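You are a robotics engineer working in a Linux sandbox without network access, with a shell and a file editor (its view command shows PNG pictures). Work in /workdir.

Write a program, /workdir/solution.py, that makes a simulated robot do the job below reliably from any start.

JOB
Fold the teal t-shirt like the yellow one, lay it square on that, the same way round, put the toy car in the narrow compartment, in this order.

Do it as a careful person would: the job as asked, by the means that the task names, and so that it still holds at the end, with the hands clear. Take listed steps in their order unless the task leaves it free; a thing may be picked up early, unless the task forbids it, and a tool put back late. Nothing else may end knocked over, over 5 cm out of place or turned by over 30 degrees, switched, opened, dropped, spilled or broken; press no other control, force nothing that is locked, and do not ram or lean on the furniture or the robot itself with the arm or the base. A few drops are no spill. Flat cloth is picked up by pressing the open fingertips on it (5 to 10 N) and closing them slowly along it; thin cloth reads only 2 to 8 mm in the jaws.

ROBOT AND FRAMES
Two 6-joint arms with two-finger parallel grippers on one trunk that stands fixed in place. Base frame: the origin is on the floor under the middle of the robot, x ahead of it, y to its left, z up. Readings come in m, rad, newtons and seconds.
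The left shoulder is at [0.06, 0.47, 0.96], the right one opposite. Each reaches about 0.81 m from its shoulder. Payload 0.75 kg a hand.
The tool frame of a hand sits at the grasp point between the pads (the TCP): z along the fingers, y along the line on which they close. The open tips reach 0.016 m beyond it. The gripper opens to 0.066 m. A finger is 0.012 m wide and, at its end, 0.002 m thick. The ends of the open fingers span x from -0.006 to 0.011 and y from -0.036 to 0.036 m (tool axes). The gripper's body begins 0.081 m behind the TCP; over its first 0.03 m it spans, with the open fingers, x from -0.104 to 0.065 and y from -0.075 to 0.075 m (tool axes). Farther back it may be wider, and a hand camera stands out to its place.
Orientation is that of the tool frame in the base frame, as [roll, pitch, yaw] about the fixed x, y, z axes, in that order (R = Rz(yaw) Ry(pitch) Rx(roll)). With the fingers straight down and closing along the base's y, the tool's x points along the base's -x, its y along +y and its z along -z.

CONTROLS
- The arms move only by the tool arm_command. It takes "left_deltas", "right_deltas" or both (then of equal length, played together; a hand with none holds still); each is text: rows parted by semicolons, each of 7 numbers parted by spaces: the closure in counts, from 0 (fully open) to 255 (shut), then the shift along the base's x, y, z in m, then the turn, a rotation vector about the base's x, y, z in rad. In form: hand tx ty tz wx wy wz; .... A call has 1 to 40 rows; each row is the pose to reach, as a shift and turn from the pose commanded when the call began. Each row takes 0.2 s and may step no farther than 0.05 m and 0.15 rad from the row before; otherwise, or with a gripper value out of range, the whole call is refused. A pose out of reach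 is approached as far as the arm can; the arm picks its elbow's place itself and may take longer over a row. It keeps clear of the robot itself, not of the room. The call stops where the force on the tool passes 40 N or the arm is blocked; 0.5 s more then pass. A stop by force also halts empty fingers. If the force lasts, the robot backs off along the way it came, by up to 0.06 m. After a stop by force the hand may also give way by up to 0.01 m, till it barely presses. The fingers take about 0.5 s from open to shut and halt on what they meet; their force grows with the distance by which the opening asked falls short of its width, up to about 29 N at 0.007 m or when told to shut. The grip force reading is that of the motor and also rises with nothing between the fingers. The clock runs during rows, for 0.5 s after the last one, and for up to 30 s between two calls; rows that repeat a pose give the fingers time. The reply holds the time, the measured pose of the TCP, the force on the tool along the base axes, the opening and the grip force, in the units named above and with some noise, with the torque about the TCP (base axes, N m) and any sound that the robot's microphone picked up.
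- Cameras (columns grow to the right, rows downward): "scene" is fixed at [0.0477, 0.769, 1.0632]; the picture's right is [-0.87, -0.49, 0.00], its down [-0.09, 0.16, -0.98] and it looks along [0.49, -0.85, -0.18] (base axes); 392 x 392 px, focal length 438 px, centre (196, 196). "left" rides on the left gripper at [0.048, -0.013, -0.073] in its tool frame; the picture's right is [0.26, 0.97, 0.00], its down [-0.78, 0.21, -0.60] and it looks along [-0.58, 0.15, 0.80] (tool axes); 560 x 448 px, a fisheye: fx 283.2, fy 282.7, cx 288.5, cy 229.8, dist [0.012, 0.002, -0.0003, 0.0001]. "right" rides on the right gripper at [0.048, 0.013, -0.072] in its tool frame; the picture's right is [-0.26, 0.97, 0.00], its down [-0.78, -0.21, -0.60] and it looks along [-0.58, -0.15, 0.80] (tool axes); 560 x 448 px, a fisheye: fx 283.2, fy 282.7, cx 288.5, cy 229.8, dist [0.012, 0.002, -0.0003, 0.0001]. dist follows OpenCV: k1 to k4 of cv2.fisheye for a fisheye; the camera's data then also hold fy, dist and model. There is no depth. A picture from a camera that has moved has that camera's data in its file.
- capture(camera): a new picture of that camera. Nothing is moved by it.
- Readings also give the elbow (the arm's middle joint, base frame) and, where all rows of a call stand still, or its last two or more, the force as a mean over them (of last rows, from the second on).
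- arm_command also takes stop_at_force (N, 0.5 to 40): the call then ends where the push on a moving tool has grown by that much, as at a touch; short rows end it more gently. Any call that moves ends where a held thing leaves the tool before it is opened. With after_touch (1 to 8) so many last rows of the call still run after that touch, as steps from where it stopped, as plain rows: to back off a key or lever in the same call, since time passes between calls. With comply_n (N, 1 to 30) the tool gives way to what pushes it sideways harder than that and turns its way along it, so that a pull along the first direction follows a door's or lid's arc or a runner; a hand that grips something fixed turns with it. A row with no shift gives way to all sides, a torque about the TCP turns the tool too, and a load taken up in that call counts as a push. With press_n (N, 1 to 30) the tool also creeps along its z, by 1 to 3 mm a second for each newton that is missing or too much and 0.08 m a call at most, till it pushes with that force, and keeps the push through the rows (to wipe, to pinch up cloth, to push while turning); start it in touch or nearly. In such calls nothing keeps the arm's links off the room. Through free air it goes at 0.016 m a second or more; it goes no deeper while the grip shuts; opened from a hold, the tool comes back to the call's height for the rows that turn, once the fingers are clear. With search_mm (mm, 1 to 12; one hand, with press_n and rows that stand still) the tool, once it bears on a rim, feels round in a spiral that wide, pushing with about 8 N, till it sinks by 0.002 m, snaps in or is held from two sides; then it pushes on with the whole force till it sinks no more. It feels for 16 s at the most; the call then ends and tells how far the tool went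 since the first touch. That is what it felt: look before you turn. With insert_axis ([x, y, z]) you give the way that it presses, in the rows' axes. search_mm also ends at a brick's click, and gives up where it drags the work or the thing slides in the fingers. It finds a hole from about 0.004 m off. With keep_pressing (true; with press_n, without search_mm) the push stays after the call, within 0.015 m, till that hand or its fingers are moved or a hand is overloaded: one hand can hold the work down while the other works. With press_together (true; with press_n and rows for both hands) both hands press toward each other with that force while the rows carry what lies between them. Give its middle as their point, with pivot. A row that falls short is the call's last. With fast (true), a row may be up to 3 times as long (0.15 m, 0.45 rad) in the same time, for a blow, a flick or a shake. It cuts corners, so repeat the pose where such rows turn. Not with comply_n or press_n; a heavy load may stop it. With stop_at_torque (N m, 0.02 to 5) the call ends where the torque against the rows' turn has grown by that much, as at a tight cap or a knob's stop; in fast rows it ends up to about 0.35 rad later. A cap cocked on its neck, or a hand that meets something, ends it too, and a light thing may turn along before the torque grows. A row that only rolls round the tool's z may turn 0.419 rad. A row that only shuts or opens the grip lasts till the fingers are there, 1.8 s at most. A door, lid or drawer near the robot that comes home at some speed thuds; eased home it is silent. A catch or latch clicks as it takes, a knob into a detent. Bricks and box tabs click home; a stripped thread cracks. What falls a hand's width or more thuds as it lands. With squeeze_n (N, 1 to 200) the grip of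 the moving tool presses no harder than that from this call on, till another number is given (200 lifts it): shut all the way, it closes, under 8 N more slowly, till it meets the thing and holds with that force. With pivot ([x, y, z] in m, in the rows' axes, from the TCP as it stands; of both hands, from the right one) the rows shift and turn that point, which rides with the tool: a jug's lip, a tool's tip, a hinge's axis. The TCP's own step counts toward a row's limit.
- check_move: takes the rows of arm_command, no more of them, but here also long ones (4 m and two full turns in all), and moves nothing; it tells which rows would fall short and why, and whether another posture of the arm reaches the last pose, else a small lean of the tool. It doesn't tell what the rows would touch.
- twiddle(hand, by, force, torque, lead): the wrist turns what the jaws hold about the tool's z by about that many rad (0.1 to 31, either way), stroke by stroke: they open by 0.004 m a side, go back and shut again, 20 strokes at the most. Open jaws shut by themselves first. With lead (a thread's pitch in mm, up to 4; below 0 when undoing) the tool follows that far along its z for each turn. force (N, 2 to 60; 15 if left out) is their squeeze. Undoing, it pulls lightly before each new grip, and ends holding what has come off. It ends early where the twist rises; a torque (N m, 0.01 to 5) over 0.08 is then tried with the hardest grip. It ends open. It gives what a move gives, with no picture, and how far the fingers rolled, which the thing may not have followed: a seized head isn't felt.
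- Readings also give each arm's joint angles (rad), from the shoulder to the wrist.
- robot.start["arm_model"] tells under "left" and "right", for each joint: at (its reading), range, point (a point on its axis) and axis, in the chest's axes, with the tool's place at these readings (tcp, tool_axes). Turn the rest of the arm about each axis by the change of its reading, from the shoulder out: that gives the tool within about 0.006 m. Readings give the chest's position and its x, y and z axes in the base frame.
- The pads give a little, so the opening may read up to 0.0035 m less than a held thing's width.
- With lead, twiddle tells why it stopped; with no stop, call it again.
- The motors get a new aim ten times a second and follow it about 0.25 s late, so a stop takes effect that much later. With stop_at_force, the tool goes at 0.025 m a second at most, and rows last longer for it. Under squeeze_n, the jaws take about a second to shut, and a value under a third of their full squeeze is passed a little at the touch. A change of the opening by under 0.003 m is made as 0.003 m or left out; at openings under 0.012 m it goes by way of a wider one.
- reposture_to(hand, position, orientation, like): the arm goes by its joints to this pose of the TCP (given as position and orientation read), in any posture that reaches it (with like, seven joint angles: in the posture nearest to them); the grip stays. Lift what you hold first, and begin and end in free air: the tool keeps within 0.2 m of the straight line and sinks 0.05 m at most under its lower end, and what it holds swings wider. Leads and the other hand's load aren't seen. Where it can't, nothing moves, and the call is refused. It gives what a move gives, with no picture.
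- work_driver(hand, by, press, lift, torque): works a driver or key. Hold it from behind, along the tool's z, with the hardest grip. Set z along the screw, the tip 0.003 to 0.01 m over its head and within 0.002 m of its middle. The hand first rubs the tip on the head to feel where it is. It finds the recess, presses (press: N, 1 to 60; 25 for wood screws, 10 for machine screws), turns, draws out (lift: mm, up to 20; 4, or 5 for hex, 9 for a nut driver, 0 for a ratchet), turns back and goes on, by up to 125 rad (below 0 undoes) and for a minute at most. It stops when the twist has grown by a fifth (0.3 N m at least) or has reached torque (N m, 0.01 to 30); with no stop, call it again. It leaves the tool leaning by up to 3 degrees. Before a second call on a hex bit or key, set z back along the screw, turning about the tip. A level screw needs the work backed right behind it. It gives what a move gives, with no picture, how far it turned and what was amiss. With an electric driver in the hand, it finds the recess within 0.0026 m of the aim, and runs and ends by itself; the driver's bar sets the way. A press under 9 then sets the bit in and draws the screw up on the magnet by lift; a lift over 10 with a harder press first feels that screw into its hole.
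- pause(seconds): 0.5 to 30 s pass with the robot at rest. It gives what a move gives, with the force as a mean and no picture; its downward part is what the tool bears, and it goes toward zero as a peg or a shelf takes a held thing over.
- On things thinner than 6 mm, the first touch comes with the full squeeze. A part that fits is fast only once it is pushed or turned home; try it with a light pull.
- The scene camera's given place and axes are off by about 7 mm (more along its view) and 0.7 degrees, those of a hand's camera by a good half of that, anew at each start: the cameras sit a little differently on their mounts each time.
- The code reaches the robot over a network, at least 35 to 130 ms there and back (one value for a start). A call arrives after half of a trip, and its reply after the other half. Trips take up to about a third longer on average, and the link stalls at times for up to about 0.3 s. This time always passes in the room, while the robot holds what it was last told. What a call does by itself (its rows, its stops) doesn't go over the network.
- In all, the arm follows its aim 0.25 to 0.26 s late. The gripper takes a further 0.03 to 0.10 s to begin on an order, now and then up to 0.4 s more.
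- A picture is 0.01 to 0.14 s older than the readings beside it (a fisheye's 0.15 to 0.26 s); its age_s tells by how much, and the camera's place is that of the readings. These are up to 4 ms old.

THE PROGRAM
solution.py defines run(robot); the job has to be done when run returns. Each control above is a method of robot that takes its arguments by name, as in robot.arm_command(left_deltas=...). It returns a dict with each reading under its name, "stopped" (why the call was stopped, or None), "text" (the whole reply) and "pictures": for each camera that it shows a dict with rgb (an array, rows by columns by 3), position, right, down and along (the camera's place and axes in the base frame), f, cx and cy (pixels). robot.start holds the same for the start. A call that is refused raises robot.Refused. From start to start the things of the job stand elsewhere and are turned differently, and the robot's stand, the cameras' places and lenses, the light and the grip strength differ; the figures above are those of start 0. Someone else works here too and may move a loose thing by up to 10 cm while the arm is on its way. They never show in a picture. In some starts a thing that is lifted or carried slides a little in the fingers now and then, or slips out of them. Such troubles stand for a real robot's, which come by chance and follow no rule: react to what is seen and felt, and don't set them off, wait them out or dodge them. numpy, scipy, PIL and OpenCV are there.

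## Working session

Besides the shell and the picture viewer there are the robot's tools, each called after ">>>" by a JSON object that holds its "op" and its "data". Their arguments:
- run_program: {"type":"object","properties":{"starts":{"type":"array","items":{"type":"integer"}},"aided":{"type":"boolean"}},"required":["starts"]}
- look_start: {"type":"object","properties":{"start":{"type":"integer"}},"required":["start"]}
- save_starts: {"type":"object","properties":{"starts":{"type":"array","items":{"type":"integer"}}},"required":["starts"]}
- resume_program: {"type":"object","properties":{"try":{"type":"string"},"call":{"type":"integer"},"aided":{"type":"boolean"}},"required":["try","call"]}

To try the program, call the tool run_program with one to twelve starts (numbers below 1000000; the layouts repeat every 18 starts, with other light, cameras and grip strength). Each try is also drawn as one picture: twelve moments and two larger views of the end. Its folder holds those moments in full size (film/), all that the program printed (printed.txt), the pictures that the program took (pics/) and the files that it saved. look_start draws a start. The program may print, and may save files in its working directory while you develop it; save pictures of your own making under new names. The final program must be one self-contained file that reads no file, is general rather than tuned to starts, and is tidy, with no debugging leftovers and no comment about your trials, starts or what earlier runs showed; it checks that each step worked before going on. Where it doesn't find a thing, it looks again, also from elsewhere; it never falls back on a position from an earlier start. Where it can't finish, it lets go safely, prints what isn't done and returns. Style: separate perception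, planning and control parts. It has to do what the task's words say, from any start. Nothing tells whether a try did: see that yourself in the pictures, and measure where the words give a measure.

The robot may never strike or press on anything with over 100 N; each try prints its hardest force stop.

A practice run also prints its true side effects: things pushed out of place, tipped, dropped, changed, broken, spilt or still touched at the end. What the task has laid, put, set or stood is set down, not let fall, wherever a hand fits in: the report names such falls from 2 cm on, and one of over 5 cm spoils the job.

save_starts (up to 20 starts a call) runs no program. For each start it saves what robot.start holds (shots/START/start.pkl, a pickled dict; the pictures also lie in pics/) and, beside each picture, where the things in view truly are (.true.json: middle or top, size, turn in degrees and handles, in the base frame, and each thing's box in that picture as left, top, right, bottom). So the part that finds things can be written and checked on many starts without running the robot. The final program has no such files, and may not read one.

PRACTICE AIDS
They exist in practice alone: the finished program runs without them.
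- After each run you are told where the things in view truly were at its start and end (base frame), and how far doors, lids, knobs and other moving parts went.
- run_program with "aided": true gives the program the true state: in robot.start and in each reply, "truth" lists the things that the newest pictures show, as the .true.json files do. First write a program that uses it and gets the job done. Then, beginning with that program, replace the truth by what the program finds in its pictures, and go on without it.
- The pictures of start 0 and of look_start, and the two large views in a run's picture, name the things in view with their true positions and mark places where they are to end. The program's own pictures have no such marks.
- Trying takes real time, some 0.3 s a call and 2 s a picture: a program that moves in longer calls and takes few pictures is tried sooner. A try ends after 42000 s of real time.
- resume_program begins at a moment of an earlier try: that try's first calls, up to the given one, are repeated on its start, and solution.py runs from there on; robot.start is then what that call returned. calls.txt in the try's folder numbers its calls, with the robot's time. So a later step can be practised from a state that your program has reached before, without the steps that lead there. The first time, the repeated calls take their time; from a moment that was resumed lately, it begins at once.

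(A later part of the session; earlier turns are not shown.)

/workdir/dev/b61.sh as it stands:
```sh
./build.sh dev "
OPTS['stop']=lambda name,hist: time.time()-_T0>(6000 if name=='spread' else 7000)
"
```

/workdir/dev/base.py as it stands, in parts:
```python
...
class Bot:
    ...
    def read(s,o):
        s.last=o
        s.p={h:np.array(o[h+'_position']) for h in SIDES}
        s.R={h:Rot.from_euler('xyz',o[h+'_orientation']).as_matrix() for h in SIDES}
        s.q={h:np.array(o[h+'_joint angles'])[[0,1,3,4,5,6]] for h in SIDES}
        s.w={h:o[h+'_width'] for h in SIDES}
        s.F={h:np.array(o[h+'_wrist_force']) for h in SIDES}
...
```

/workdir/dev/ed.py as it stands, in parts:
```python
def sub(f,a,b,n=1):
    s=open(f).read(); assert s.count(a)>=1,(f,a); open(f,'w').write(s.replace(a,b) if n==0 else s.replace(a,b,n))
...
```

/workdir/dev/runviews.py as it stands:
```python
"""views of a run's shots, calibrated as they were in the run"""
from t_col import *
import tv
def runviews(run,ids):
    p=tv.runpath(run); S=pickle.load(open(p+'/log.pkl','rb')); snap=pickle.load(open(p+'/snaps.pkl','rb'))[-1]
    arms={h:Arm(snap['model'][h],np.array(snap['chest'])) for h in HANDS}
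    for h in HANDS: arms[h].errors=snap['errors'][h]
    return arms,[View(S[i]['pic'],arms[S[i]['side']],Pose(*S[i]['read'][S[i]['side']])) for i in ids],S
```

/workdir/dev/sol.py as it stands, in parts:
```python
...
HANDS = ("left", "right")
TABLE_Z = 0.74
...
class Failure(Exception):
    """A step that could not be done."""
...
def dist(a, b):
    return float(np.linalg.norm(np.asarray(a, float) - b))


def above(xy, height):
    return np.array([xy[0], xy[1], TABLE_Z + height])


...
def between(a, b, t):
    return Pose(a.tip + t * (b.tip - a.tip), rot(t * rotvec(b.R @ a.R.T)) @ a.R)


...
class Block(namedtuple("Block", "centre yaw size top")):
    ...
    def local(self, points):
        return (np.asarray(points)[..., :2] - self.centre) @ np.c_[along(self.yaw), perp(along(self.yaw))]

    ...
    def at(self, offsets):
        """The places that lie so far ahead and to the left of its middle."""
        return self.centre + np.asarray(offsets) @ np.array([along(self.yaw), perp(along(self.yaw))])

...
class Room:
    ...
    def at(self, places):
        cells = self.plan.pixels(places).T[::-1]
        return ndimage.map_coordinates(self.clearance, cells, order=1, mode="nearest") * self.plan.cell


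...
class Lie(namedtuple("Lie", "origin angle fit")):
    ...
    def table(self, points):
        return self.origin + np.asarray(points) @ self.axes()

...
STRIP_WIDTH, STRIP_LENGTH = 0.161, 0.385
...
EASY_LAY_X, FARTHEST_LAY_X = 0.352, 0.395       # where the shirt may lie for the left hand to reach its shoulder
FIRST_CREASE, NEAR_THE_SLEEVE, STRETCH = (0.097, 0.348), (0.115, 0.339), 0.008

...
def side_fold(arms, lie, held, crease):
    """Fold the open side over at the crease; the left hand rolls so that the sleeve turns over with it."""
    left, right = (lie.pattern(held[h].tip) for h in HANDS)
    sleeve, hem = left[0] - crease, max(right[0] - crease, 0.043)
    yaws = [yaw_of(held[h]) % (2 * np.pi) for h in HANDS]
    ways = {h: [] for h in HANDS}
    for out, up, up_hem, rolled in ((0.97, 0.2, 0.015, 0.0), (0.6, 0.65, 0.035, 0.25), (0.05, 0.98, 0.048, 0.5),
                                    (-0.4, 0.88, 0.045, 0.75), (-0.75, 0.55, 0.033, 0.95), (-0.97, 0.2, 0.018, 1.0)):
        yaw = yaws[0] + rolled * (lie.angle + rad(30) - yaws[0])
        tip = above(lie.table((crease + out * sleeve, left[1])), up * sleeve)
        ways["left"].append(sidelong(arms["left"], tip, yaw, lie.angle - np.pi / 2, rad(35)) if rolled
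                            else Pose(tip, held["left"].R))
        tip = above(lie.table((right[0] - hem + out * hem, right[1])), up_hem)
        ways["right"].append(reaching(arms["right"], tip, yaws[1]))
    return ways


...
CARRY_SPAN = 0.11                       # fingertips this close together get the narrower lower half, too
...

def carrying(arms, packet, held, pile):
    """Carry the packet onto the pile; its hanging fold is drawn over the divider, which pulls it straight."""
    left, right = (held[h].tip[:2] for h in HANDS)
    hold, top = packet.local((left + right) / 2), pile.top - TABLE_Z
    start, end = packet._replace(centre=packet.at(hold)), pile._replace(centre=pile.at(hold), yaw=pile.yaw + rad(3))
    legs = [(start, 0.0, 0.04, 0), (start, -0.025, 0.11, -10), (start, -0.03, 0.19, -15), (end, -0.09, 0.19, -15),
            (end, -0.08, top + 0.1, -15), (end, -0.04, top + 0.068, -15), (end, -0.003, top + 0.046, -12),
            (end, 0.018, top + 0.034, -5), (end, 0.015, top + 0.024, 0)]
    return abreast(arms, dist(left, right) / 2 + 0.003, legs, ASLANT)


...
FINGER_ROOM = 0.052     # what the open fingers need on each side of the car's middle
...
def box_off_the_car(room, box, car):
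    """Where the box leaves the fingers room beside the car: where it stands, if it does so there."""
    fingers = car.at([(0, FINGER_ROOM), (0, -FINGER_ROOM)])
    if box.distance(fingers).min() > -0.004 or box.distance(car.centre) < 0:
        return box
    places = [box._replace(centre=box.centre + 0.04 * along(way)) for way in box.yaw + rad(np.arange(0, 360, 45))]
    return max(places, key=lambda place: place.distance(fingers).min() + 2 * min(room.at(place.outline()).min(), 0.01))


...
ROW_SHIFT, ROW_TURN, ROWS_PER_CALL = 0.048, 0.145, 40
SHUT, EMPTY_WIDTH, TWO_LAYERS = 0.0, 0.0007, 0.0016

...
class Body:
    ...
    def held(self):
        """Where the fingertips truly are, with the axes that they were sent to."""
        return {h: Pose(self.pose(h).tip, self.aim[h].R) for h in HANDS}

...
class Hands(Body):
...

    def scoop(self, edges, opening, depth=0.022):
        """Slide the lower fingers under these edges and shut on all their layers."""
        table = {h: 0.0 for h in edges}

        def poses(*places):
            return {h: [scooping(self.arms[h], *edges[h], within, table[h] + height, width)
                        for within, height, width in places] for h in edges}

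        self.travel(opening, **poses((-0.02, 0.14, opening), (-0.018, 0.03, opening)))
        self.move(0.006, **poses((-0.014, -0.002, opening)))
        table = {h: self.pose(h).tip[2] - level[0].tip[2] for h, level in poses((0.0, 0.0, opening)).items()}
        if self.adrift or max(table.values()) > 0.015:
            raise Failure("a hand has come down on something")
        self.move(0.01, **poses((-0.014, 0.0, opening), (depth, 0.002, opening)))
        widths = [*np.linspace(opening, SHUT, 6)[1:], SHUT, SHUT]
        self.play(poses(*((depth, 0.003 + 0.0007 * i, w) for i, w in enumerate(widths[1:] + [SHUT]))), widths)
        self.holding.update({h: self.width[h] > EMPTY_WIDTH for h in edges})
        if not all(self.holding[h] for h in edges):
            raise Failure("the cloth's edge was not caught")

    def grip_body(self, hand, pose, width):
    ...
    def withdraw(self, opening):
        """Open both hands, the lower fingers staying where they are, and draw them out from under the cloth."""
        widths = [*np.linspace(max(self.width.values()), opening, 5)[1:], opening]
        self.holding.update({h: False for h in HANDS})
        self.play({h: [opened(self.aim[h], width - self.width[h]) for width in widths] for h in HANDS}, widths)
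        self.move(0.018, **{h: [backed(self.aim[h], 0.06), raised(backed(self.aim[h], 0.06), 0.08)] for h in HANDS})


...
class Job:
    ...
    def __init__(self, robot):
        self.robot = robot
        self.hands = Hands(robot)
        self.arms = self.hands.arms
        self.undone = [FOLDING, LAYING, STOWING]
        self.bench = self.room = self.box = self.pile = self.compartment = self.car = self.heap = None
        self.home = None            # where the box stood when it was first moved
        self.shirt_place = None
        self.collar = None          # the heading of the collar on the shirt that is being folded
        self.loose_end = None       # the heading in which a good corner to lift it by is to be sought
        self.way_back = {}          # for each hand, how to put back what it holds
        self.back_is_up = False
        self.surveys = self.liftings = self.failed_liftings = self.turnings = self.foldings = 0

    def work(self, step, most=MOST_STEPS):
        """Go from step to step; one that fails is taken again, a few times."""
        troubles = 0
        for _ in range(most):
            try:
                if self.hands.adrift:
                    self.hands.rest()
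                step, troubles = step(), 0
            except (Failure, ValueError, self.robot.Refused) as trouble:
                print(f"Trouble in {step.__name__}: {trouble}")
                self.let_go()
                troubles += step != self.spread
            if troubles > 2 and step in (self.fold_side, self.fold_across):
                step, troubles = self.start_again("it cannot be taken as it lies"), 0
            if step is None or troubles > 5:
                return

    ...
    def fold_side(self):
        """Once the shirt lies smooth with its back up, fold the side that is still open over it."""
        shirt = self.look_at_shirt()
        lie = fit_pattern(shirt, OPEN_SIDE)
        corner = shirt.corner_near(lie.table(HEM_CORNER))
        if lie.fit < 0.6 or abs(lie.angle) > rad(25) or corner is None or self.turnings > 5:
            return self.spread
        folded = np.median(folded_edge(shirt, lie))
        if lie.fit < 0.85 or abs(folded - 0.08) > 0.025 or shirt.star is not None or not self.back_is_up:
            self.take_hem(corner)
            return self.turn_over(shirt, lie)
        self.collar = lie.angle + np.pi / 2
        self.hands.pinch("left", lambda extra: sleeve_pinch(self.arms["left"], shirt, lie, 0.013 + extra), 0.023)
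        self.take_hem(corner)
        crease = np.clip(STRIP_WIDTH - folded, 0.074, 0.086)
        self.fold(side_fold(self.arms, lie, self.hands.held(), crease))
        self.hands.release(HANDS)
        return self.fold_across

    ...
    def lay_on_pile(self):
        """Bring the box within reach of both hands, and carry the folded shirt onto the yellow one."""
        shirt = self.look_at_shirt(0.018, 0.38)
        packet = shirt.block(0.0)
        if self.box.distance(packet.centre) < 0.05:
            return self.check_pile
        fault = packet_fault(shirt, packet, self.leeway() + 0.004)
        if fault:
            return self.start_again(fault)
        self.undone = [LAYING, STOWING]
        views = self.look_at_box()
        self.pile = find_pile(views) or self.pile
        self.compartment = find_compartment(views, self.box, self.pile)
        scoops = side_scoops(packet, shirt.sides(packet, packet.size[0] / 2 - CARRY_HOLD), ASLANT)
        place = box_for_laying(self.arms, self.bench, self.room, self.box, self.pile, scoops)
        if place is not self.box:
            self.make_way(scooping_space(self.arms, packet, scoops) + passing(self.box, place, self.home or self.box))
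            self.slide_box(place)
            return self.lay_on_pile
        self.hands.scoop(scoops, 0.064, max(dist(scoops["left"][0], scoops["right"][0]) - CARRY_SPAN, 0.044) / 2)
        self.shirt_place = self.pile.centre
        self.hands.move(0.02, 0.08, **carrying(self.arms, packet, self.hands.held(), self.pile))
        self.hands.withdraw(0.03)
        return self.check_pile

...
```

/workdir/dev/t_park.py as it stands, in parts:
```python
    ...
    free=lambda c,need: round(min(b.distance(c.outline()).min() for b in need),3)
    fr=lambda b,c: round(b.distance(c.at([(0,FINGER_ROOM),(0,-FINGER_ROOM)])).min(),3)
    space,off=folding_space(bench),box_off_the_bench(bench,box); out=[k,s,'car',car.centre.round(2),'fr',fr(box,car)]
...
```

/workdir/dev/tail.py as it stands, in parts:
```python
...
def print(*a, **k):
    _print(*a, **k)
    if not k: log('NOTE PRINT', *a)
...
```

View /workdir/dev/t.png

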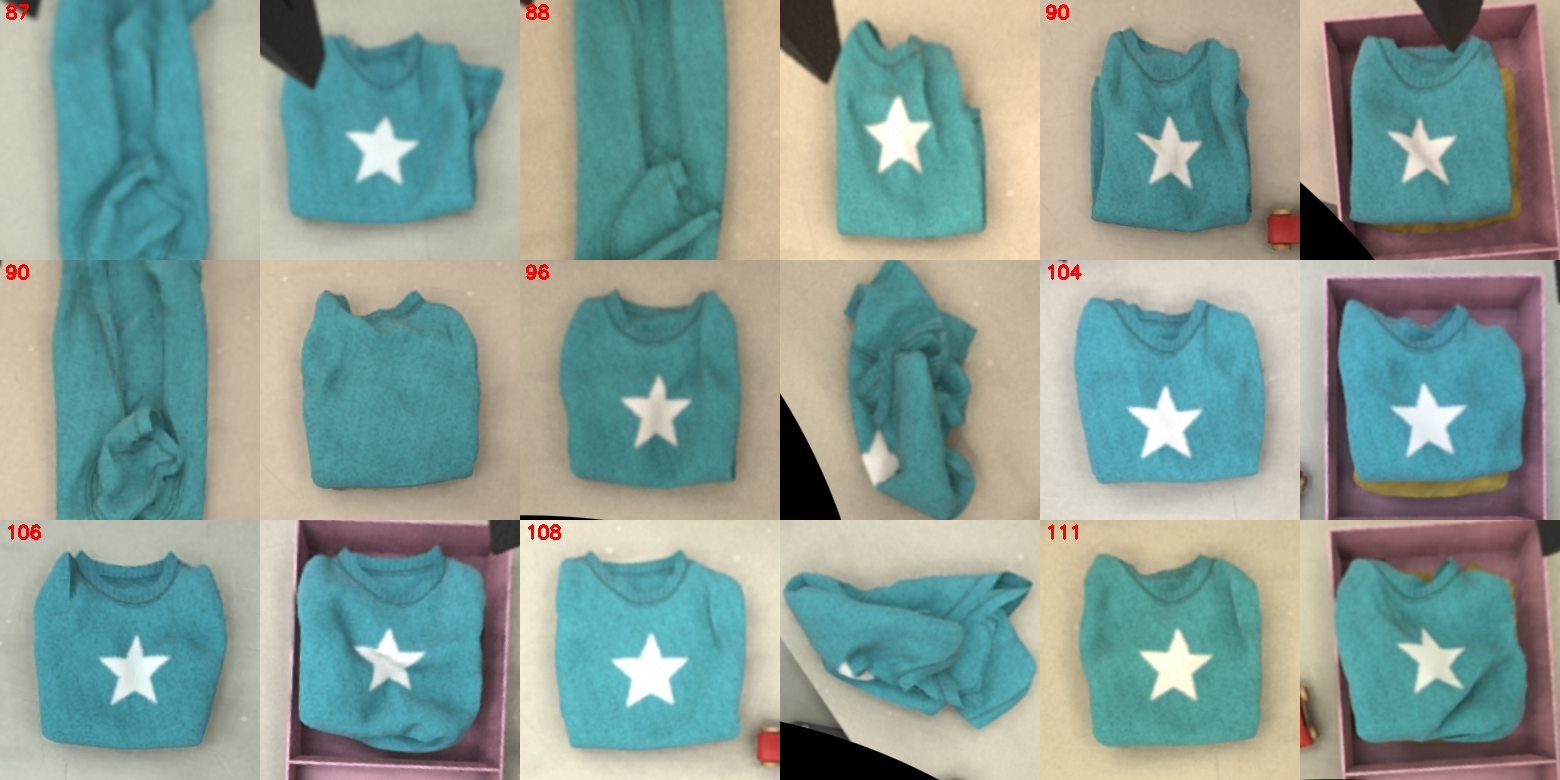

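```bash
cd /workdir; cp -r src dev/src061; cd dev; python3 - <<'EOF'
from ed import *
sub(C,"FIRST_CREASE, NEAR_THE_SLEEVE, STRETCH = (0.097, 0.348), (0.115, 0.339), 0.008",
"""FIRST_CREASE, NEAR_THE_SLEEVE, STRETCH = (0.09, 0.351), (0.115, 0.339), 0.008
COLLAR_CREEP = 0.005        # the second fold draws the collar this much toward it""")
sub(C,"sleeve, hem = left[0] - crease, max(right[0] - crease, 0.043)","sleeve, hem = left[0] - crease - COLLAR_CREEP, max(right[0] - crease, 0.043)")
sub(C,"tip = above(lie.table((crease + out * sleeve, left[1])), up * sleeve)","tip = above(lie.table((left[0] - sleeve + out * sleeve, left[1])), up * sleeve)")
sub(E,"np.clip(STRIP_WIDTH - folded, 0.074, 0.086)","np.clip(STRIP_WIDTH - folded, 0.076, 0.089)")
sub(E,"abs(folded - 0.08) > 0.025","abs(folded - 0.078) > 0.025")
between(C,'def carrying(','    legs = [(start, 0.0, 0.04, 0)','''def carrying(arms, packet, held, widths, pile):
    """Carry the packet onto the pile; its hanging fold is drawn over the divider, which pulls it straight.

    In being taken up, the packet has slid toward the hand whose jaws hold more of it."""
    left, right = (held[h].tip[:2] for h in HANDS)
    hold, top = packet.local((left + right) / 2), pile.top - TABLE_Z
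    slid = np.clip(2.8 * (widths["left"] - widths["right"] - 0.0005), -0.009, 0.009)
    start, end = packet._replace(centre=packet.at(hold)), pile._replace(centre=pile.at(hold - (0, slid)))
''')
sub(D,"SHUT, EMPTY_WIDTH, TWO_LAYERS = 0.0, 0.0007, 0.0016","SHUT, EMPTY_WIDTH, TWO_LAYERS, BOTH_HALVES = 0.0, 0.0007, 0.0016, 0.0042")
sub(D,'''    def scoop(self, edges, opening, depth=0.022):
        """Slide the lower fingers under these edges and shut on all their layers."""''','''    def scoop(self, edges, opening, depth=0.022, least=EMPTY_WIDTH):
        """Slide the lower fingers under these edges and shut on all their layers, which are at `least` so thick."""''')
sub(D,'''        self.holding.update({h: self.width[h] > EMPTY_WIDTH for h in edges})
        if not all(self.holding[h] for h in edges):
            raise Failure("the cloth's edge was not caught")
''','''        if min(self.width.values()) < least:
            self.withdraw(0.03)
            raise Failure("the cloth's edge was not caught")
        self.holding.update({h: True for h in edges})
''')
sub(E,'''        self.hands.scoop(scoops, 0.064, max(dist(scoops["left"][0], scoops["right"][0]) - CARRY_SPAN, 0.044) / 2)
''','''        depth = max(dist(scoops["left"][0], scoops["right"][0]) - CARRY_SPAN, 0.044) / 2
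        self.hands.scoop(scoops, 0.064, depth, BOTH_HALVES if self.troubles < 2 else EMPTY_WIDTH)
''')
sub(E,"self.hands.held(), self.pile))","self.hands.held(), self.hands.width, self.pile))")
sub(E,"self.turnings = self.foldings = 0","self.turnings = self.foldings = self.troubles = 0")
sub(E,'''        troubles = 0
''','''        self.troubles = 0
''')
sub(E,"step, troubles = step(), 0","step, self.troubles = step(), 0")
sub(E,"                troubles += step","                self.troubles += step")
sub(E,"if troubles > 2 and","if self.troubles > 2 and")
sub(E,"step, troubles = self.start_again","step, self.troubles = self.start_again")
sub(E,"or troubles > 5","or self.troubles > 5")
sub(C,"fingers = car.at([(0, FINGER_ROOM), (0, -FINGER_ROOM)])","fingers = car.at(list(itertools.product((-0.022, 0.0, 0.022), (-FINGER_ROOM, FINGER_ROOM))))")
EOF
sed -i 's/c.at(\[(0,FINGER_ROOM),(0,-FINGER_ROOM)\])/c.at(list(itertools.product((-0.022,0,0.022),(-FINGER_ROOM,FINGER_ROOM))))/' t_park.py; python3 t_park.py | cut -c1-150; sed -n '/def carrying/,/^def fetching/p' ../src/c_planning.py
cat > chk.py <<'EOF'
import builtins,symtable,re
src=open('/workdir/dev/sol.py').read(); ns={}; exec(compile(src,'s','exec'),ns)
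def walk(t):
    for s in t.get_symbols():
        if t.get_name()!='top' and s.is_global() and s.is_referenced() and s.get_name() not in ns and not hasattr(builtins,s.get_name()): print('undefined',t.get_name(),s.get_name())
    for c in t.get_children(): walk(c)
walk(symtable.symtable(src,'s','exec'))
for n in ns:
    if not n.startswith('__') and n!='run' and len(re.findall(r'\b'+n+r'\b',src))<2: print('unused',n)
for m in set(re.findall(r'def (\w+)\(self',src)):
    if len(re.findall(r'\.'+m+r'\b',src))<1 and not m.startswith('__'): print('unused method',m)
for m in set(re.findall(r'self\.(\w+)\(',src)):
    if m!='_replace' and not re.search(r'def '+m+r'\(',src): print('no method',m)
for i,l in enumerate(src.splitlines()):
    if len(l)>120: print('long',i+1,l)
EOF
bash b61.sh; python3 chk.py
```

```text
0 108 car [ 0.47 -0.25] fr 0.027 B fr 0.027 [ 0.37 -0.02] 0.011 0.221 end fr 0.221 R2 [ 0.39 -0.15] 0.025 0.118
1 109 car [ 0.46 -0.42] fr 0.099 B fr 0.099 [ 0.46 -0.44] 0.004 0.13 end fr 0.13 R1!
2 110 car [ 0.42 -0.15] fr 0.009 B fr 0.009 [ 0.34 -0.05] 0.037 0.134 end fr 0.134 R2 [ 0.34 -0.15] 0.025 0.079
3 111 car [ 0.38 -0.19] fr 0.052 B fr 0.052 [ 0.33 -0.08] 0.029 0.119 end fr 0.119 R2 [ 0.33 -0.15] 0.041 0.081
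4 112 car [ 0.39 -0.15] fr 0.118 B fr 0.118 [ 0.49 -0.43] 0.025 0.067 end fr 0.067
5 113 car [ 0.3 -0.2] fr 0.015 aside B fr 0.031 [0.3  0.02] 0.033 0.117 end fr 0.045 R2 [ 0.3  -0.15] 0.025 0.033
6 114 car [ 0.31 -0.36] fr 0.033 B fr 0.033 [ 0.3  -0.46] 0.023 0.043 end fr 0.043
7 115 car [ 0.39 -0.29] fr 0.085 B fr 0.085 [ 0.34 -0.06] 0.038 0.223 end fr 0.223 R2 [ 0.34 -0.15] 0.025 0.15
8 116 car [ 0.41 -0.23] fr 0.043 aside B fr 0.046 [ 0.48 -0.42] 0.035 0.026 end fr 0.062
9 117 car [ 0.35 -0.35] fr 0.061 B fr 0.061 [ 0.42 -0.48] 0.035 0.048 end fr 0.048
10 118 car [ 0.4  -0.31] fr 0.039 aside B fr 0.028 [ 0.37 -0.01] 0.011 0.111 end fr 0.096 R2 [ 0.39 -0.15] 0.025 0.035
11 119 car [ 0.44 -0.37] fr 0.044 B fr 0.044 [ 0.44 -0.43] 0.025 0.072 end fr 0.072
12 120 car [ 0.29 -0.33] fr 0.17 aside B fr 0.165 [ 0.4  -0.42] 0.029 0.089 end fr 0.107
13 121 car [ 0.44 -0.27] fr 0.024 aside B fr 0.054 [ 0.46 -0.42] 0.035 0.076 end fr 0.115
14 122 car [ 0.35 -0.36] fr 0.059 B fr 0.059 [ 0.29 -0.09] 0.029 0.176 end fr 0.176 R2 [ 0.29 -0.15] 0.025 0.141
15 105 car [ 0.34 -0.16] fr 0.081 aside B fr 0.076 [ 0.31 -0.08] 0.034 0.102 end fr 0.127 R2 [ 0.31 -0.15] 0.041 0.124
16 106 car [ 0.4  -0.31] fr 0.06 aside A1 [ 0.29 -0.31] 0.022 0.044 0.045 B fr 0.045 [0.29 0.06] 0.026 0.175 end fr 0.041 R2 [ 0.29 -0.15] 0.025 0.034
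17 107 car [ 0.38 -0.35] fr 0.018 B fr 0.018 [ 0.35 -0.49] 0.038 0.068 end fr 0.068
def carrying(arms, packet, held, widths, pile):
    """Carry the packet onto the pile; its hanging fold is drawn over the divider, which pulls it straight.

    In being taken up, the packet has slid toward the hand whose jaws hold more of it."""
    left, right = (held[h].tip[:2] for h in HANDS)
    hold, top = packet.local((left + right) / 2), pile.top - TABLE_Z
    slid = np.clip(2.8 * (widths["left"] - widths["right"] - 0.0005), -0.009, 0.009)
    start, end = packet._replace(centre=packet.at(hold)), pile._replace(centre=pile.at(hold - (0, slid)))
    legs = [(start, 0.0, 0.04, 0), (start, -0.025, 0.11, -10), (start, -0.03, 0.19, -15), (end, -0.09, 0.19, -15),
            (end, -0.08, top + 0.1, -15), (end, -0.04, top + 0.068, -15), (end, -0.003, top + 0.046, -12),
            (end, 0.018, top + 0.034, -5), (end, 0.015, top + 0.024, 0)]
    return abreast(arms, dist(left, right) / 2 + 0.003, legs, ASLANT)


def fetching_pinch(arm, shirt, direction, box, floor_at):
```

>>> {"op": "run_program", "data": {"starts": [123,124,125,126,127,128,129,130,131,132,133,134], "aided": true}}

```text
start 123: the program ran to its end; ended at 455 s after 271 calls; force stops 0; side effects: none; picture: runs/062_start123/film.png
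truly, at the start (base frame, m): teal t-shirt middle [0.41, 0.294, 0.762], its own corners (two of the hem, then the upper outer ends) [[0.327, 0.272, 0.742], [0.42, 0.21, 0.741], [0.475, 0.234, 0.741], [0.299, 0.34, 0.741]], the middle of its top edge [0.471, 0.302, 0.742], 26% lying open; toy car middle [0.338, -0.162, 0.759], turned -149.0 degrees; narrow compartment top [0.496, -0.21, 0.77], turned -106.0 degrees; pink gift box middle [0.613, -0.244, 0.774], turned -106.0 degrees; pink lid middle [0.765, 0.29, 0.765], turned 2.0 degrees; folded yellow t-shirt middle [0.645, -0.253, 0.774], turned -106.0 degrees; folded white t-shirt middle [0.642, -0.254, 0.754], turned -106.0 degrees
truly, at the end (base frame, m): teal t-shirt middle [0.64, -0.245, 0.8], its own corners (two of the hem, then the upper outer ends) [[0.707, -0.241, 0.795], [0.705, -0.267, 0.791], [0.664, -0.226, 0.802], [0.646, -0.223, 0.794]], the middle of its top edge [0.728, -0.275, 0.786], 27% lying open; toy car middle [0.492, -0.216, 0.789], turned -107.0 degrees; narrow compartment top [0.494, -0.211, 0.77], turned -105.0 degrees; small glue bottle middle [0.385, -0.52, 0.793], turned -90.0 degrees; spare roller sleeve middle [0.463, -0.495, 0.77], turned 90.0 degrees; pink gift box middle [0.612, -0.243, 0.774], turned -105.0 degrees; round paste brush middle [0.296, -0.554, 0.757], turned 0.0 degrees; spare roller sleeve middle [0.463, -0.558, 0.77], turned 90.0 degrees; folded yellow t-shirt middle [0.646, -0.251, 0.774], turned -105.0 degrees; small glue bottle middle [0.385, -0.592, 0.793], turned -70.0 degrees; folded white t-shirt middle [0.644, -0.252, 0.754], turned -105.0 degrees
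Trouble in stow_car: the right hand lost its hold
undone []

start 124: the program ran to its end; ended at 471 s after 281 calls; force stops 0; side effects: none; picture: runs/062_start124/film.png
truly, at the start (base frame, m): teal t-shirt middle [0.464, 0.357, 0.762], its own corners (two of the hem, then the upper outer ends) [[0.38, 0.38, 0.742], [0.43, 0.28, 0.741], [0.49, 0.273, 0.741], [0.391, 0.453, 0.741]], the middle of its top edge [0.521, 0.334, 0.742], 26% lying open; toy car middle [0.401, -0.311, 0.759], turned 64.0 degrees; narrow compartment top [0.312, -0.104, 0.77], turned -90.0 degrees; pink gift box middle [0.434, -0.104, 0.774], turned -90.0 degrees; folded yellow t-shirt middle [0.467, -0.103, 0.774], turned -90.0 degrees; folded white t-shirt middle [0.467, -0.104, 0.754], turned -90.0 degrees; small glue bottle middle [0.385, -0.42, 0.793], turned -90.0 degrees; spare roller sleeve middle [0.463, -0.395, 0.77], turned 90.0 degrees
truly, at the end (base frame, m): teal t-shirt middle [0.458, -0.099, 0.8], its own corners (two of the hem, then the upper outer ends) [[0.527, -0.082, 0.804], [0.527, -0.13, 0.791], [0.469, -0.067, 0.812], [0.46, -0.07, 0.796]], the middle of its top edge [0.561, -0.089, 0.786], 28% lying open; toy car middle [0.31, -0.107, 0.789], turned 87.0 degrees; narrow compartment top [0.312, -0.105, 0.77], turned -92.0 degrees; small glue bottle middle [0.385, -0.42, 0.793], turned -90.0 degrees; spare roller sleeve middle [0.463, -0.395, 0.77], turned 90.0 degrees; small glue bottle middle [0.385, -0.492, 0.793], turned -70.0 degrees; spare roller sleeve middle [0.463, -0.458, 0.77], turned 90.0 degrees; round paste brush middle [0.296, -0.454, 0.757], turned 0.0 degrees; folded yellow t-shirt middle [0.466, -0.109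, 0.774], turned -92.0 degrees; pink gift box middle [0.434, -0.109, 0.774], turned -92.0 degrees; folded white t-shirt middle [0.467, -0.11, 0.754], turned -92.0 degrees; spare roller sleeve middle [0.463, -0.521, 0.77], turned 90.0 degrees; red nozzle cap middle [0.355, -0.56, 0.751], turned 90.0 degrees; red nozzle cap middle [0.4, -0.56, 0.751], turned 90.0 degrees; spare roller sleeve middle [0.463, -0.584, 0.77], turned 90.0 degrees
undone []

start 125: the program ran to its end; ended at 432 s after 244 calls; force stops 0; side effects: none; picture: runs/062_start125/film.png
truly, at the start (base frame, m): teal t-shirt middle [0.487, 0.161, 0.762], its own corners (two of the hem, then the upper outer ends) [[0.401, 0.156, 0.742], [0.48, 0.077, 0.741], [0.539, 0.09, 0.741], [0.387, 0.228, 0.741]], the middle of its top edge [0.548, 0.157, 0.742], 25% lying open; toy car middle [0.38, -0.346, 0.759], turned -87.0 degrees; narrow compartment top [0.488, -0.366, 0.77], turned -83.0 degrees; pink gift box middle [0.609, -0.352, 0.774], turned -83.0 degrees; folded yellow t-shirt middle [0.641, -0.347, 0.774], turned -83.0 degrees; folded white t-shirt middle [0.642, -0.345, 0.754], turned -83.0 degrees; spare roller sleeve middle [0.513, -0.645, 0.77], turned 90.0 degrees; small glue bottle middle [0.435, -0.67, 0.793], turned -90.0 degrees; spare roller sleeve middle [0.513, -0.708, 0.77], turned 90.0 degrees; round paste brush middle [0.346, -0.704, 0.757], turned 0.0 degrees
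truly, at the end (base frame, m): teal t-shirt middle [0.623, -0.346, 0.801], its own corners (two of the hem, then the upper outer ends) [[0.675, -0.301, 0.795], [0.655, -0.339, 0.796], [0.622, -0.334, 0.799], [0.599, -0.316, 0.799]], the middle of its top edge [0.724, -0.338, 0.786], 29% lying open; toy car middle [0.482, -0.367, 0.789], turned -82.0 degrees; narrow compartment top [0.484, -0.367, 0.77], turned -82.0 degrees; pink gift box middle [0.605, -0.35, 0.774], turned -82.0 degrees; folded yellow t-shirt middle [0.638, -0.345, 0.774], turned -82.0 degrees; folded white t-shirt middle [0.638, -0.342, 0.754], turned -82.0 degrees
undone []

start 126: the program ran to its end; ended at 448 s after 253 calls; force stops 0; side effects: none; picture: runs/062_start126/film.png
truly, at the start (base frame, m): teal t-shirt middle [0.573, 0.341, 0.762], its own corners (two of the hem, then the upper outer ends) [[0.488, 0.322, 0.742], [0.578, 0.256, 0.741], [0.635, 0.278, 0.741], [0.463, 0.392, 0.741]], the middle of its top edge [0.634, 0.346, 0.742], 26% lying open; toy car middle [0.475, -0.253, 0.759], turned 115.0 degrees; narrow compartment top [0.601, -0.317, 0.77], turned -82.0 degrees
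truly, at the end (base frame, m): teal t-shirt middle [0.741, -0.289, 0.803], its own corners (two of the hem, then the upper outer ends) [[0.802, -0.234, 0.801], [0.739, -0.236, 0.786], [0.709, -0.316, 0.789], [0.749, -0.294, 0.799]], the middle of its top edge [0.837, -0.256, 0.786], 27% lying open; toy car middle [0.605, -0.318, 0.789], turned 97.0 degrees; narrow compartment top [0.604, -0.317, 0.77], turned -82.0 degrees; small glue bottle middle [0.485, -0.52, 0.793], turned -90.0 degrees; round paste brush middle [0.396, -0.554, 0.757], turned 0.0 degrees; spare roller sleeve middle [0.563, -0.495, 0.77], turned 90.0 degrees; small glue bottle middle [0.485, -0.592, 0.793], turned -70.0 degrees; pink gift box middle [0.725, -0.3, 0.774], turned -82.0 degrees
undone []

start 127: the program ran to its end; ended at 420 s after 245 calls; force stops 0; side effects: none; picture: runs/062_start127/film.png
truly, at the start (base frame, m): teal t-shirt middle [0.519, 0.275, 0.762], its own corners (two of the hem, then the upper outer ends) [[0.433, 0.265, 0.742], [0.516, 0.191, 0.741], [0.575, 0.207, 0.741], [0.416, 0.337, 0.741]], the middle of its top edge [0.58, 0.275, 0.742], 26% lying open; toy car middle [0.458, -0.416, 0.759], turned 60.0 degrees; narrow compartment top [0.62, -0.337, 0.77], turned -63.0 degrees
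truly, at the end (base frame, m): teal t-shirt middle [0.75, -0.261, 0.802], its own corners (two of the hem, then the upper outer ends) [[0.764, -0.19, 0.797], [0.798, -0.246, 0.796], [0.757, -0.243, 0.797], [0.731, -0.227, 0.799]], the middle of its top edge [0.83, -0.202, 0.786], 29% lying open; toy car middle [0.621, -0.331, 0.789], turned 118.0 degrees; narrow compartment top [0.622, -0.334, 0.77], turned -62.0 degrees; small glue bottle middle [0.485, -0.52, 0.793], turned -90.0 degrees; round paste brush middle [0.396, -0.554, 0.757], turned 0.0 degrees; spare roller sleeve middle [0.563, -0.495, 0.77], turned 90.0 degrees; small glue bottle middle [0.485, -0.592, 0.793], turned -70.0 degrees
Trouble in stow_car: the car is no longer where it was
undone []

start 128: the program ran to its end; ended at 406 s after 247 calls; force stops 0; side effects: none; picture: runs/062_start128/film.png
truly, at the start (base frame, m): teal t-shirt middle [0.472, 0.385, 0.762], its own corners (two of the hem, then the upper outer ends) [[0.386, 0.389, 0.742], [0.456, 0.302, 0.741], [0.516, 0.308, 0.741], [0.381, 0.463, 0.741]], the middle of its top edge [0.533, 0.374, 0.742], 25% lying open; toy car middle [0.421, -0.144, 0.759], turned -91.0 degrees; narrow compartment top [0.505, -0.285, 0.77], turned -92.0 degrees; pink gift box middle [0.627, -0.289, 0.774], turned -92.0 degrees; small glue bottle middle [0.435, -0.47, 0.793], turned -90.0 degrees; folded yellow t-shirt middle [0.659, -0.289, 0.774], turned -92.0 degrees
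truly, at the end (base frame, m): teal t-shirt middle [0.647, -0.284, 0.8], its own corners (two of the hem, then the upper outer ends) [[0.712, -0.265, 0.794], [0.708, -0.308, 0.8], [0.673, -0.275, 0.798], [0.631, -0.256, 0.793]], the middle of its top edge [0.746, -0.28, 0.786], 28% lying open; toy car middle [0.499, -0.281, 0.789], turned -92.0 degrees; narrow compartment top [0.501, -0.283, 0.77], turned -92.0 degrees; small glue bottle middle [0.435, -0.47, 0.793], turned -90.0 degrees; spare roller sleeve middle [0.513, -0.445, 0.77], turned 90.0 degrees; pink gift box middle [0.623, -0.287, 0.774], turned -92.0 degrees; round paste brush middle [0.346, -0.504, 0.757], turned 0.0 degrees; small glue bottle middle [0.435, -0.542, 0.793], turned -70.0 degrees; spare roller sleeve middle [0.513, -0.508, 0.77], turned 90.0 degrees; folded yellow t-shirt middle [0.657, -0.287, 0.774], turned -92.0 degrees; spare roller sleeve middle [0.513, -0.571, 0.77], turned 90.0 degrees; folded white t-shirt middle [0.658, -0.288, 0.754], turned -92.0 degrees
undone []

start 129: the program ran to its end; ended at 388 s after 226 calls; force stops 0; side effects: none; picture: runs/062_start129/film.png
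truly, at the start (base frame, m): teal t-shirt middle [0.517, 0.339, 0.762], its own corners (two of the hem, then the upper outer ends) [[0.431, 0.33, 0.742], [0.514, 0.255, 0.741], [0.572, 0.271, 0.741], [0.414, 0.402, 0.741]], the middle of its top edge [0.578, 0.339, 0.742], 25% lying open; toy car middle [0.376, -0.192, 0.759], turned 142.0 degrees; narrow compartment top [0.493, -0.311, 0.77], turned -75.0 degrees; pink gift box middle [0.611, -0.28, 0.774], turned -75.0 degrees; folded yellow t-shirt middle [0.643, -0.271, 0.774], turned -75.0 degrees; folded white t-shirt middle [0.643, -0.268, 0.754], turned -75.0 degrees; spare roller sleeve middle [0.463, -0.495, 0.77], turned 90.0 degrees; small glue bottle middle [0.385, -0.52, 0.793], turned -90.0 degrees
truly, at the end (base frame, m): teal t-shirt middle [0.635, -0.269, 0.802], its own corners (two of the hem, then the upper outer ends) [[0.676, -0.209, 0.794], [0.687, -0.262, 0.793], [0.646, -0.215, 0.817], [0.611, -0.287, 0.793]], the middle of its top edge [0.731, -0.248, 0.798], 25% lying open; toy car middle [0.487, -0.313, 0.789], turned 104.0 degrees; narrow compartment top [0.49, -0.313, 0.77], turned -75.0 degrees; small glue bottle middle [0.385, -0.52, 0.793], turned -90.0 degrees; pink gift box middle [0.608, -0.282, 0.774], turned -75.0 degrees; spare roller sleeve middle [0.463, -0.495, 0.77], turned 90.0 degrees; folded yellow t-shirt middle [0.64, -0.271, 0.774], turned -75.0 degrees; spare roller sleeve middle [0.463, -0.558, 0.77], turned 90.0 degrees; round paste brush middle [0.296, -0.554, 0.757], turned 0.0 degrees; small glue bottle middle [0.385, -0.592, 0.793], turned -70.0 degrees; folded white t-shirt middle [0.639, -0.268, 0.754], turned -75.0 degrees
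undone []

start 130: the program ran to its end; ended at 440 s after 245 calls; force stops 0; side effects: none; picture: runs/062_start130/film.png
truly, at the start (base frame, m): teal t-shirt middle [0.495, 0.339, 0.762], its own corners (two of the hem, then the upper outer ends) [[0.414, 0.369, 0.742], [0.454, 0.265, 0.741], [0.514, 0.253, 0.741], [0.431, 0.441, 0.741]], the middle of its top edge [0.55, 0.311, 0.742], 26% lying open; toy car middle [0.389, -0.154, 0.759], turned 9.0 degrees; narrow compartment top [0.587, -0.272, 0.77], turned -77.0 degrees
truly, at the end (base frame, m): teal t-shirt middle [0.732, -0.232, 0.802], its own corners (two of the hem, then the upper outer ends) [[0.793, -0.175, 0.794], [0.791, -0.227, 0.791], [0.753, -0.221, 0.79], [0.715, -0.211, 0.802]], the middle of its top edge [0.821, -0.206, 0.786], 29% lying open; toy car middle [0.581, -0.271, 0.789], turned 103.0 degrees; narrow compartment top [0.584, -0.273, 0.77], turned -77.0 degrees; small glue bottle middle [0.485, -0.52, 0.793], turned -90.0 degrees; round paste brush middle [0.396, -0.554, 0.757], turned 0.0 degrees; spare roller sleeve middle [0.563, -0.495, 0.77], turned 90.0 degrees; pink gift box middle [0.703, -0.245, 0.774], turned -77.0 degrees; small glue bottle middle [0.485, -0.592, 0.793], turned -70.0 degrees
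undone []

start 131: the program ran to its end; ended at 447 s after 268 calls; force stops 0; side effects: none; picture: runs/062_start131/film.png
truly, at the start (base frame, m): teal t-shirt middle [0.473, 0.407, 0.762], its own corners (two of the hem, then the upper outer ends) [[0.391, 0.378, 0.742], [0.49, 0.324, 0.741], [0.543, 0.352, 0.741], [0.358, 0.444, 0.741]], the middle of its top edge [0.533, 0.42, 0.742], 25% lying open; toy car middle [0.296, -0.196, 0.759], turned -85.0 degrees; narrow compartment top [0.411, -0.063, 0.77], turned -106.0 degrees; pink gift box middle [0.529, -0.096, 0.774], turned -106.0 degrees; folded yellow t-shirt middle [0.56, -0.104, 0.774], turned -106.0 degrees; folded white t-shirt middle [0.558, -0.105, 0.754], turned -106.0 degrees
truly, at the end (base frame, m): teal t-shirt middle [0.551, -0.093, 0.8], its own corners (two of the hem, then the upper outer ends) [[0.624, -0.082, 0.798], [0.619, -0.12, 0.792], [0.571, -0.077, 0.802], [0.555, -0.048, 0.803]], the middle of its top edge [0.644, -0.126, 0.786], 28% lying open; toy car middle [0.402, -0.07, 0.789], turned -105.0 degrees; narrow compartment top [0.406, -0.061, 0.77], turned -106.0 degrees; small glue bottle middle [0.385, -0.42, 0.793], turned -90.0 degrees; spare roller sleeve middle [0.463, -0.395, 0.77], turned 90.0 degrees; small glue bottle middle [0.385, -0.492, 0.793], turned -70.0 degrees; spare roller sleeve middle [0.463, -0.458, 0.77], turned 90.0 degrees; round paste brush middle [0.296, -0.454, 0.757], turned 0.0 degrees; spare roller sleeve middle [0.463, -0.521, 0.77], turned 90.0 degrees; pink gift box middle [0.523, -0.094, 0.774], turned -106.0 degrees; folded yellow t-shirt middle [0.557, -0.102, 0.774], turned -106.0 degrees; red nozzle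 cap middle [0.355, -0.56, 0.751], turned 90.0 degrees; red nozzle cap middle [0.4, -0.56, 0.751], turned 90.0 degrees; folded white t-shirt middle [0.554, -0.103, 0.754], turned -106.0 degrees; spare roller sleeve middle [0.463, -0.584, 0.77], turned 90.0 degrees
undone []

start 132: the program ran to its end; ended at 602 s after 332 calls; force stops 0; side effects: none; picture: runs/062_start132/film.png
truly, at the start (base frame, m): teal t-shirt middle [0.428, 0.164, 0.762], its own corners (two of the hem, then the upper outer ends) [[0.342, 0.158, 0.742], [0.422, 0.08, 0.741], [0.481, 0.094, 0.741], [0.327, 0.23, 0.741]], the middle of its top edge [0.489, 0.162, 0.742], 25% lying open; toy car middle [0.308, -0.358, 0.759], turned -95.0 degrees; narrow compartment top [0.441, -0.321, 0.77], turned -107.0 degrees; pink gift box middle [0.558, -0.355, 0.774], turned -107.0 degrees
truly, at the end (base frame, m): teal t-shirt middle [0.58, -0.344, 0.801], its own corners (two of the hem, then the upper outer ends) [[0.656, -0.343, 0.795], [0.61, -0.38, 0.79], [0.601, -0.31, 0.805], [0.57, -0.322, 0.792]], the middle of its top edge [0.676, -0.366, 0.786], 28% lying open; toy car middle [0.434, -0.324, 0.789], turned -106.0 degrees; narrow compartment top [0.437, -0.321, 0.77], turned -105.0 degrees; pink gift box middle [0.555, -0.352, 0.774], turned -105.0 degrees; folded yellow t-shirt middle [0.587, -0.36, 0.774], turned -105.0 degrees; folded white t-shirt middle [0.584, -0.361, 0.754], turned -105.0 degrees; small glue bottle middle [0.385, -0.62, 0.793], turned -90.0 degrees; spare roller sleeve middle [0.463, -0.595, 0.77], turned 90.0 degrees
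Trouble in spread: the shirt has not come to lie open
Trouble in spread: the right hand lost its hold
Trouble in spread: the shirt does not fall open
undone []

start 133: the program ran to its end; ended at 1189 s after 694 calls; force stops 0; side effects: none; picture: runs/062_start133/film.png
truly, at the start (base frame, m): teal t-shirt middle [0.474, 0.234, 0.762], its own corners (two of the hem, then the upper outer ends) [[0.391, 0.258, 0.742], [0.439, 0.157, 0.741], [0.499, 0.149, 0.741], [0.403, 0.331, 0.741]], the middle of its top edge [0.531, 0.21, 0.742], 26% lying open; toy car middle [0.397, -0.285, 0.759], turned 3.0 degrees; narrow compartment top [0.535, -0.376, 0.77], turned -96.0 degrees
truly, at the end (base frame, m): teal t-shirt middle [0.679, -0.365, 0.803], its own corners (two of the hem, then the upper outer ends) [[0.745, -0.35, 0.796], [0.676, -0.301, 0.789], [0.722, -0.334, 0.82], [0.667, -0.389, 0.793]], the middle of its top edge [0.793, -0.378, 0.786], 26% lying open; toy car middle [0.525, -0.375, 0.789], turned 85.0 degrees; narrow compartment top [0.529, -0.374, 0.77], turned -95.0 degrees; pink gift box middle [0.65, -0.385, 0.774], turned -95.0 degrees; small glue bottle middle [0.435, -0.57, 0.793], turned -90.0 degrees; spare roller sleeve middle [0.513, -0.545, 0.77], turned 90.0 degrees; round paste brush middle [0.346, -0.604, 0.757], turned 0.0 degrees
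Trouble in lay_on_pile: the cloth's edge was not caught
The shirt is folded anew: it does not lie square on the yellow one
Trouble in spread: the shirt has not come to lie open
Trouble in spread: the shirt has not come to lie open
Trouble in spread: the shirt has not come to lie open
Trouble in spread: the shirt has not come to lie open
Trouble in lay_on_pile: the cloth's edge was not caught
undone []

start 134: the program ran to its end; ended at 472 s after 288 calls; force stops 0; side effects: none; picture: runs/062_start134/film.png
truly, at the start (base frame, m): teal t-shirt middle [0.58, 0.32, 0.762], its own corners (two of the hem, then the upper outer ends) [[0.494, 0.315, 0.742], [0.573, 0.236, 0.741], [0.632, 0.248, 0.741], [0.481, 0.388, 0.741]], the middle of its top edge [0.641, 0.316, 0.742], 25% lying open; toy car middle [0.412, -0.225, 0.759], turned -106.0 degrees; narrow compartment top [0.551, -0.203, 0.77], turned -106.0 degrees
truly, at the end (base frame, m): teal t-shirt middle [0.7, -0.245, 0.801], its own corners (two of the hem, then the upper outer ends) [[0.766, -0.238, 0.796], [0.752, -0.257, 0.797], [0.719, -0.243, 0.79], [0.694, -0.222, 0.798]], the middle of its top edge [0.797, -0.268, 0.786], 30% lying open; toy car middle [0.561, -0.204, 0.789], turned -107.0 degrees; narrow compartment top [0.557, -0.203, 0.77], turned -106.0 degrees; small glue bottle middle [0.485, -0.52, 0.793], turned -90.0 degrees; round paste brush middle [0.396, -0.554, 0.757], turned 0.0 degrees; spare roller sleeve middle [0.563, -0.495, 0.77], turned 90.0 degrees; pink gift box middle [0.675, -0.237, 0.774], turned -106.0 degrees; small glue bottle middle [0.485, -0.592, 0.793], turned -70.0 degrees
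Trouble in lay_on_pile: the thing was not caught by its body
undone []
```

```bash
cd /workdir/dev; python3 t_bias.py 062_; python3 t_ba.py 062_
```

```text
062_123 [53 55 57 59 62 66 64] [42 46 49 49 52 56 53] plan 86 [95 96 91 90 87 84 78] [6, 18] pack [190 179] star -11 neck -7
062_124 [58 61 65 70 72 79 78] [40 47 53 56 59 67 65] plan 86 [95 94 93 89 87 88 88] [12, 29] pack [197 174] star -6 neck 21
062_125 [65 66 63 65 66 68 65] [53 58 59 61 64 66 63] plan 86 [ 95 100  94  92  92  86  81] [18, 31] pack [201 198] star -12 neck 6
062_126 [69 72 76 79 81 83 78] [54 60 62 66 67 71 65] plan 81 [90 86 88 84 79 71 62] [23, 33] pack [194 183] star -7 neck 14
062_127 [60 61 62 65 67 73 74] [52 55 60 61 63 72 75] plan 86 [99 97 94 89 86 72 63] [23, 33] pack [197 191] star -12 neck 12
062_128 [67 70 74 79 83 86 81] [56 61 66 71 73 76 73] plan 79 [81 82 82 81 81 82 81] [14, 24] pack [200 179] star -8 neck 16
062_129 [63 69 75 82 87 95 96] [56 61 67 73 77 85 86] plan 74 [69 73 74 74 74 74 73] [24, 33] pack [192 174] star -11 neck 4
062_130 [69 75 79 82 83 86 77] [63 70 72 75 76 78 70] plan 79 [78 82 82 80 80 78 75] [10, 19] pack [190 190] star -4 neck 3
062_131 [48 51 51 53 55 65 66] [44 48 50 51 52 57 54] plan 86 [96 97 95 93 91 90 90] [6, 20] pack [187 176] star -14 neck -10
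062_132 [56 61 74 84 92 98 84] [46 54 68 80 86 96 85] plan 74 [83 84 81 77 74 67 57] [20, 37] pack [200 187] star -12 neck 15
062_133 [63 61 62 64 66 73 67] [49 55 54 53 51 50 41] plan 86 [91 92 88 83 83 77 76] [11, 19] pack [184 171] star -7 neck -8
062_133 [54 62 66 72 75 82 84] [49 54 60 64 67 72 76] plan 85 [85 81 81 77 76 71 64] [35, 44] pack [197 171] star -10 neck 17
062_134 [68 73 75 77 77 78 70] [60 66 71 74 76 78 71] plan 84 [96 94 89 85 85 84 78] [11, 20] pack [190 200] star -8 neck 6
[61. 64. 68. 72. 74. 79. 76.] [ 7.  7.  8.  9. 11. 10.  9.]
[51. 56. 61. 64. 66. 71. 68.] [ 7.  7.  8. 10. 11. 12. 12.]
[89. 89. 87. 84. 83. 79. 74.] [ 9.  8.  6.  6.  6.  7. 10.]
[ 6.  7.  5.  2.  0. -4. -8.] [5. 5. 4. 4. 4. 6. 9.]
062_123 size [192 179] star [-17 -12] w 7.8 7.0 | size [190 184] turn   1 mid [6 9] star [-13  -8] pile moved [0 2] | true mid [-8 -1]>[-2  5] neck [84 -6]>[91  0] y [6 1]
062_124 size [193 174] star [-22  -6] w 8.9 6.4 | size [189 178] turn   4 mid [ 6 13] star [-16  10] pile moved [-0  2] | true mid [-5  2]>[1 8] neck [94 21]>[103  20] y [ 9 -2]
062_125 size [206 195] star [-16 -12] w 8.9 7.0 | size [199 196] turn  -5 mid [ 1 -4] star [-15 -10] pile moved [-0  2] | true mid [-17   3]>[-7  5] neck [91 -2]>[93 -1] y [9 4]
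062_126 size [194 182] star [-24  -7] w 8.5 4.3 | size [191 191] turn  -3 mid [ 3 -2] star [-14  -3] pile moved [-1 -1] | true mid [-7  1]>[-10   7] neck [86 14]>[91 25] y [ 7 -0]
062_127 size [196 192] star [-15 -12] w 8.0 5.5 | size [192 189] turn   3 mid [9 1] star [ -6 -11] pile moved [-0  0] | true mid [-11   8]>[-1  4] neck [91 13]>[96 19] y [6 1]
062_128 size [198 178] star [-23  -6] w 8.0 9.8 | size [196 187] turn  -3 mid [5 0] star [-19  -0] pile moved [1 4] | true mid [-8 -3]>[-3  4] neck [94 13]>[96 11] y [7 1]
062_129 size [192 175] star [-15  -8] w 10.6 5.3 | size [199 176] turn   8 mid [10  3] star [-4 -5] pile moved [0 0] | true mid [-7 -1]>[2 5] neck [97 -1]>[99  1] y [6 3]
062_130 size [190 190] star [-24  -4] w 7.8 6.5 | size [187 199] turn  -1 mid [11  2] star [-18   2] pile moved [-0  0] | true mid [-5 -3]>[4 6] neck [82  2]>[96 11] y [7 1]
062_131 size [188 176] star [-19 -15] w 7.6 6.8 | size [191 188] turn   1 mid [3 7] star [-19  -0] pile moved [1 4] | true mid [-7 -4]>[-3  6] neck [93 -9]>[94 -2] y [ 5 -1]
062_132 size [194 189] star [-21 -13] w 6.8 6.8 | size [203 188] turn   1 mid [ 6 11] star [-19   3] pile moved [3 7] | true mid [-9  2]>[-6 10] neck [90 15]>[93 14] y [ 6 -2]
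062_133 size [201 168] star [-20  -6] w 10.0 5.6 | size [197 167] turn  -5 mid [10 10] star [-3  3] pile moved [0 1] | true mid [-6  6]>[-0 20] neck [105  16]>[114  21] y [ 9 -0]
062_134 size [192 198] star [-19  -7] w 7.6 7.4 | size [189 201] turn   2 mid [ 7 -4] star [-14  -9] pile moved [0 6] | true mid [-8 -1]>[-1  1] neck [91  3]>[97  6] y [3 2]
```

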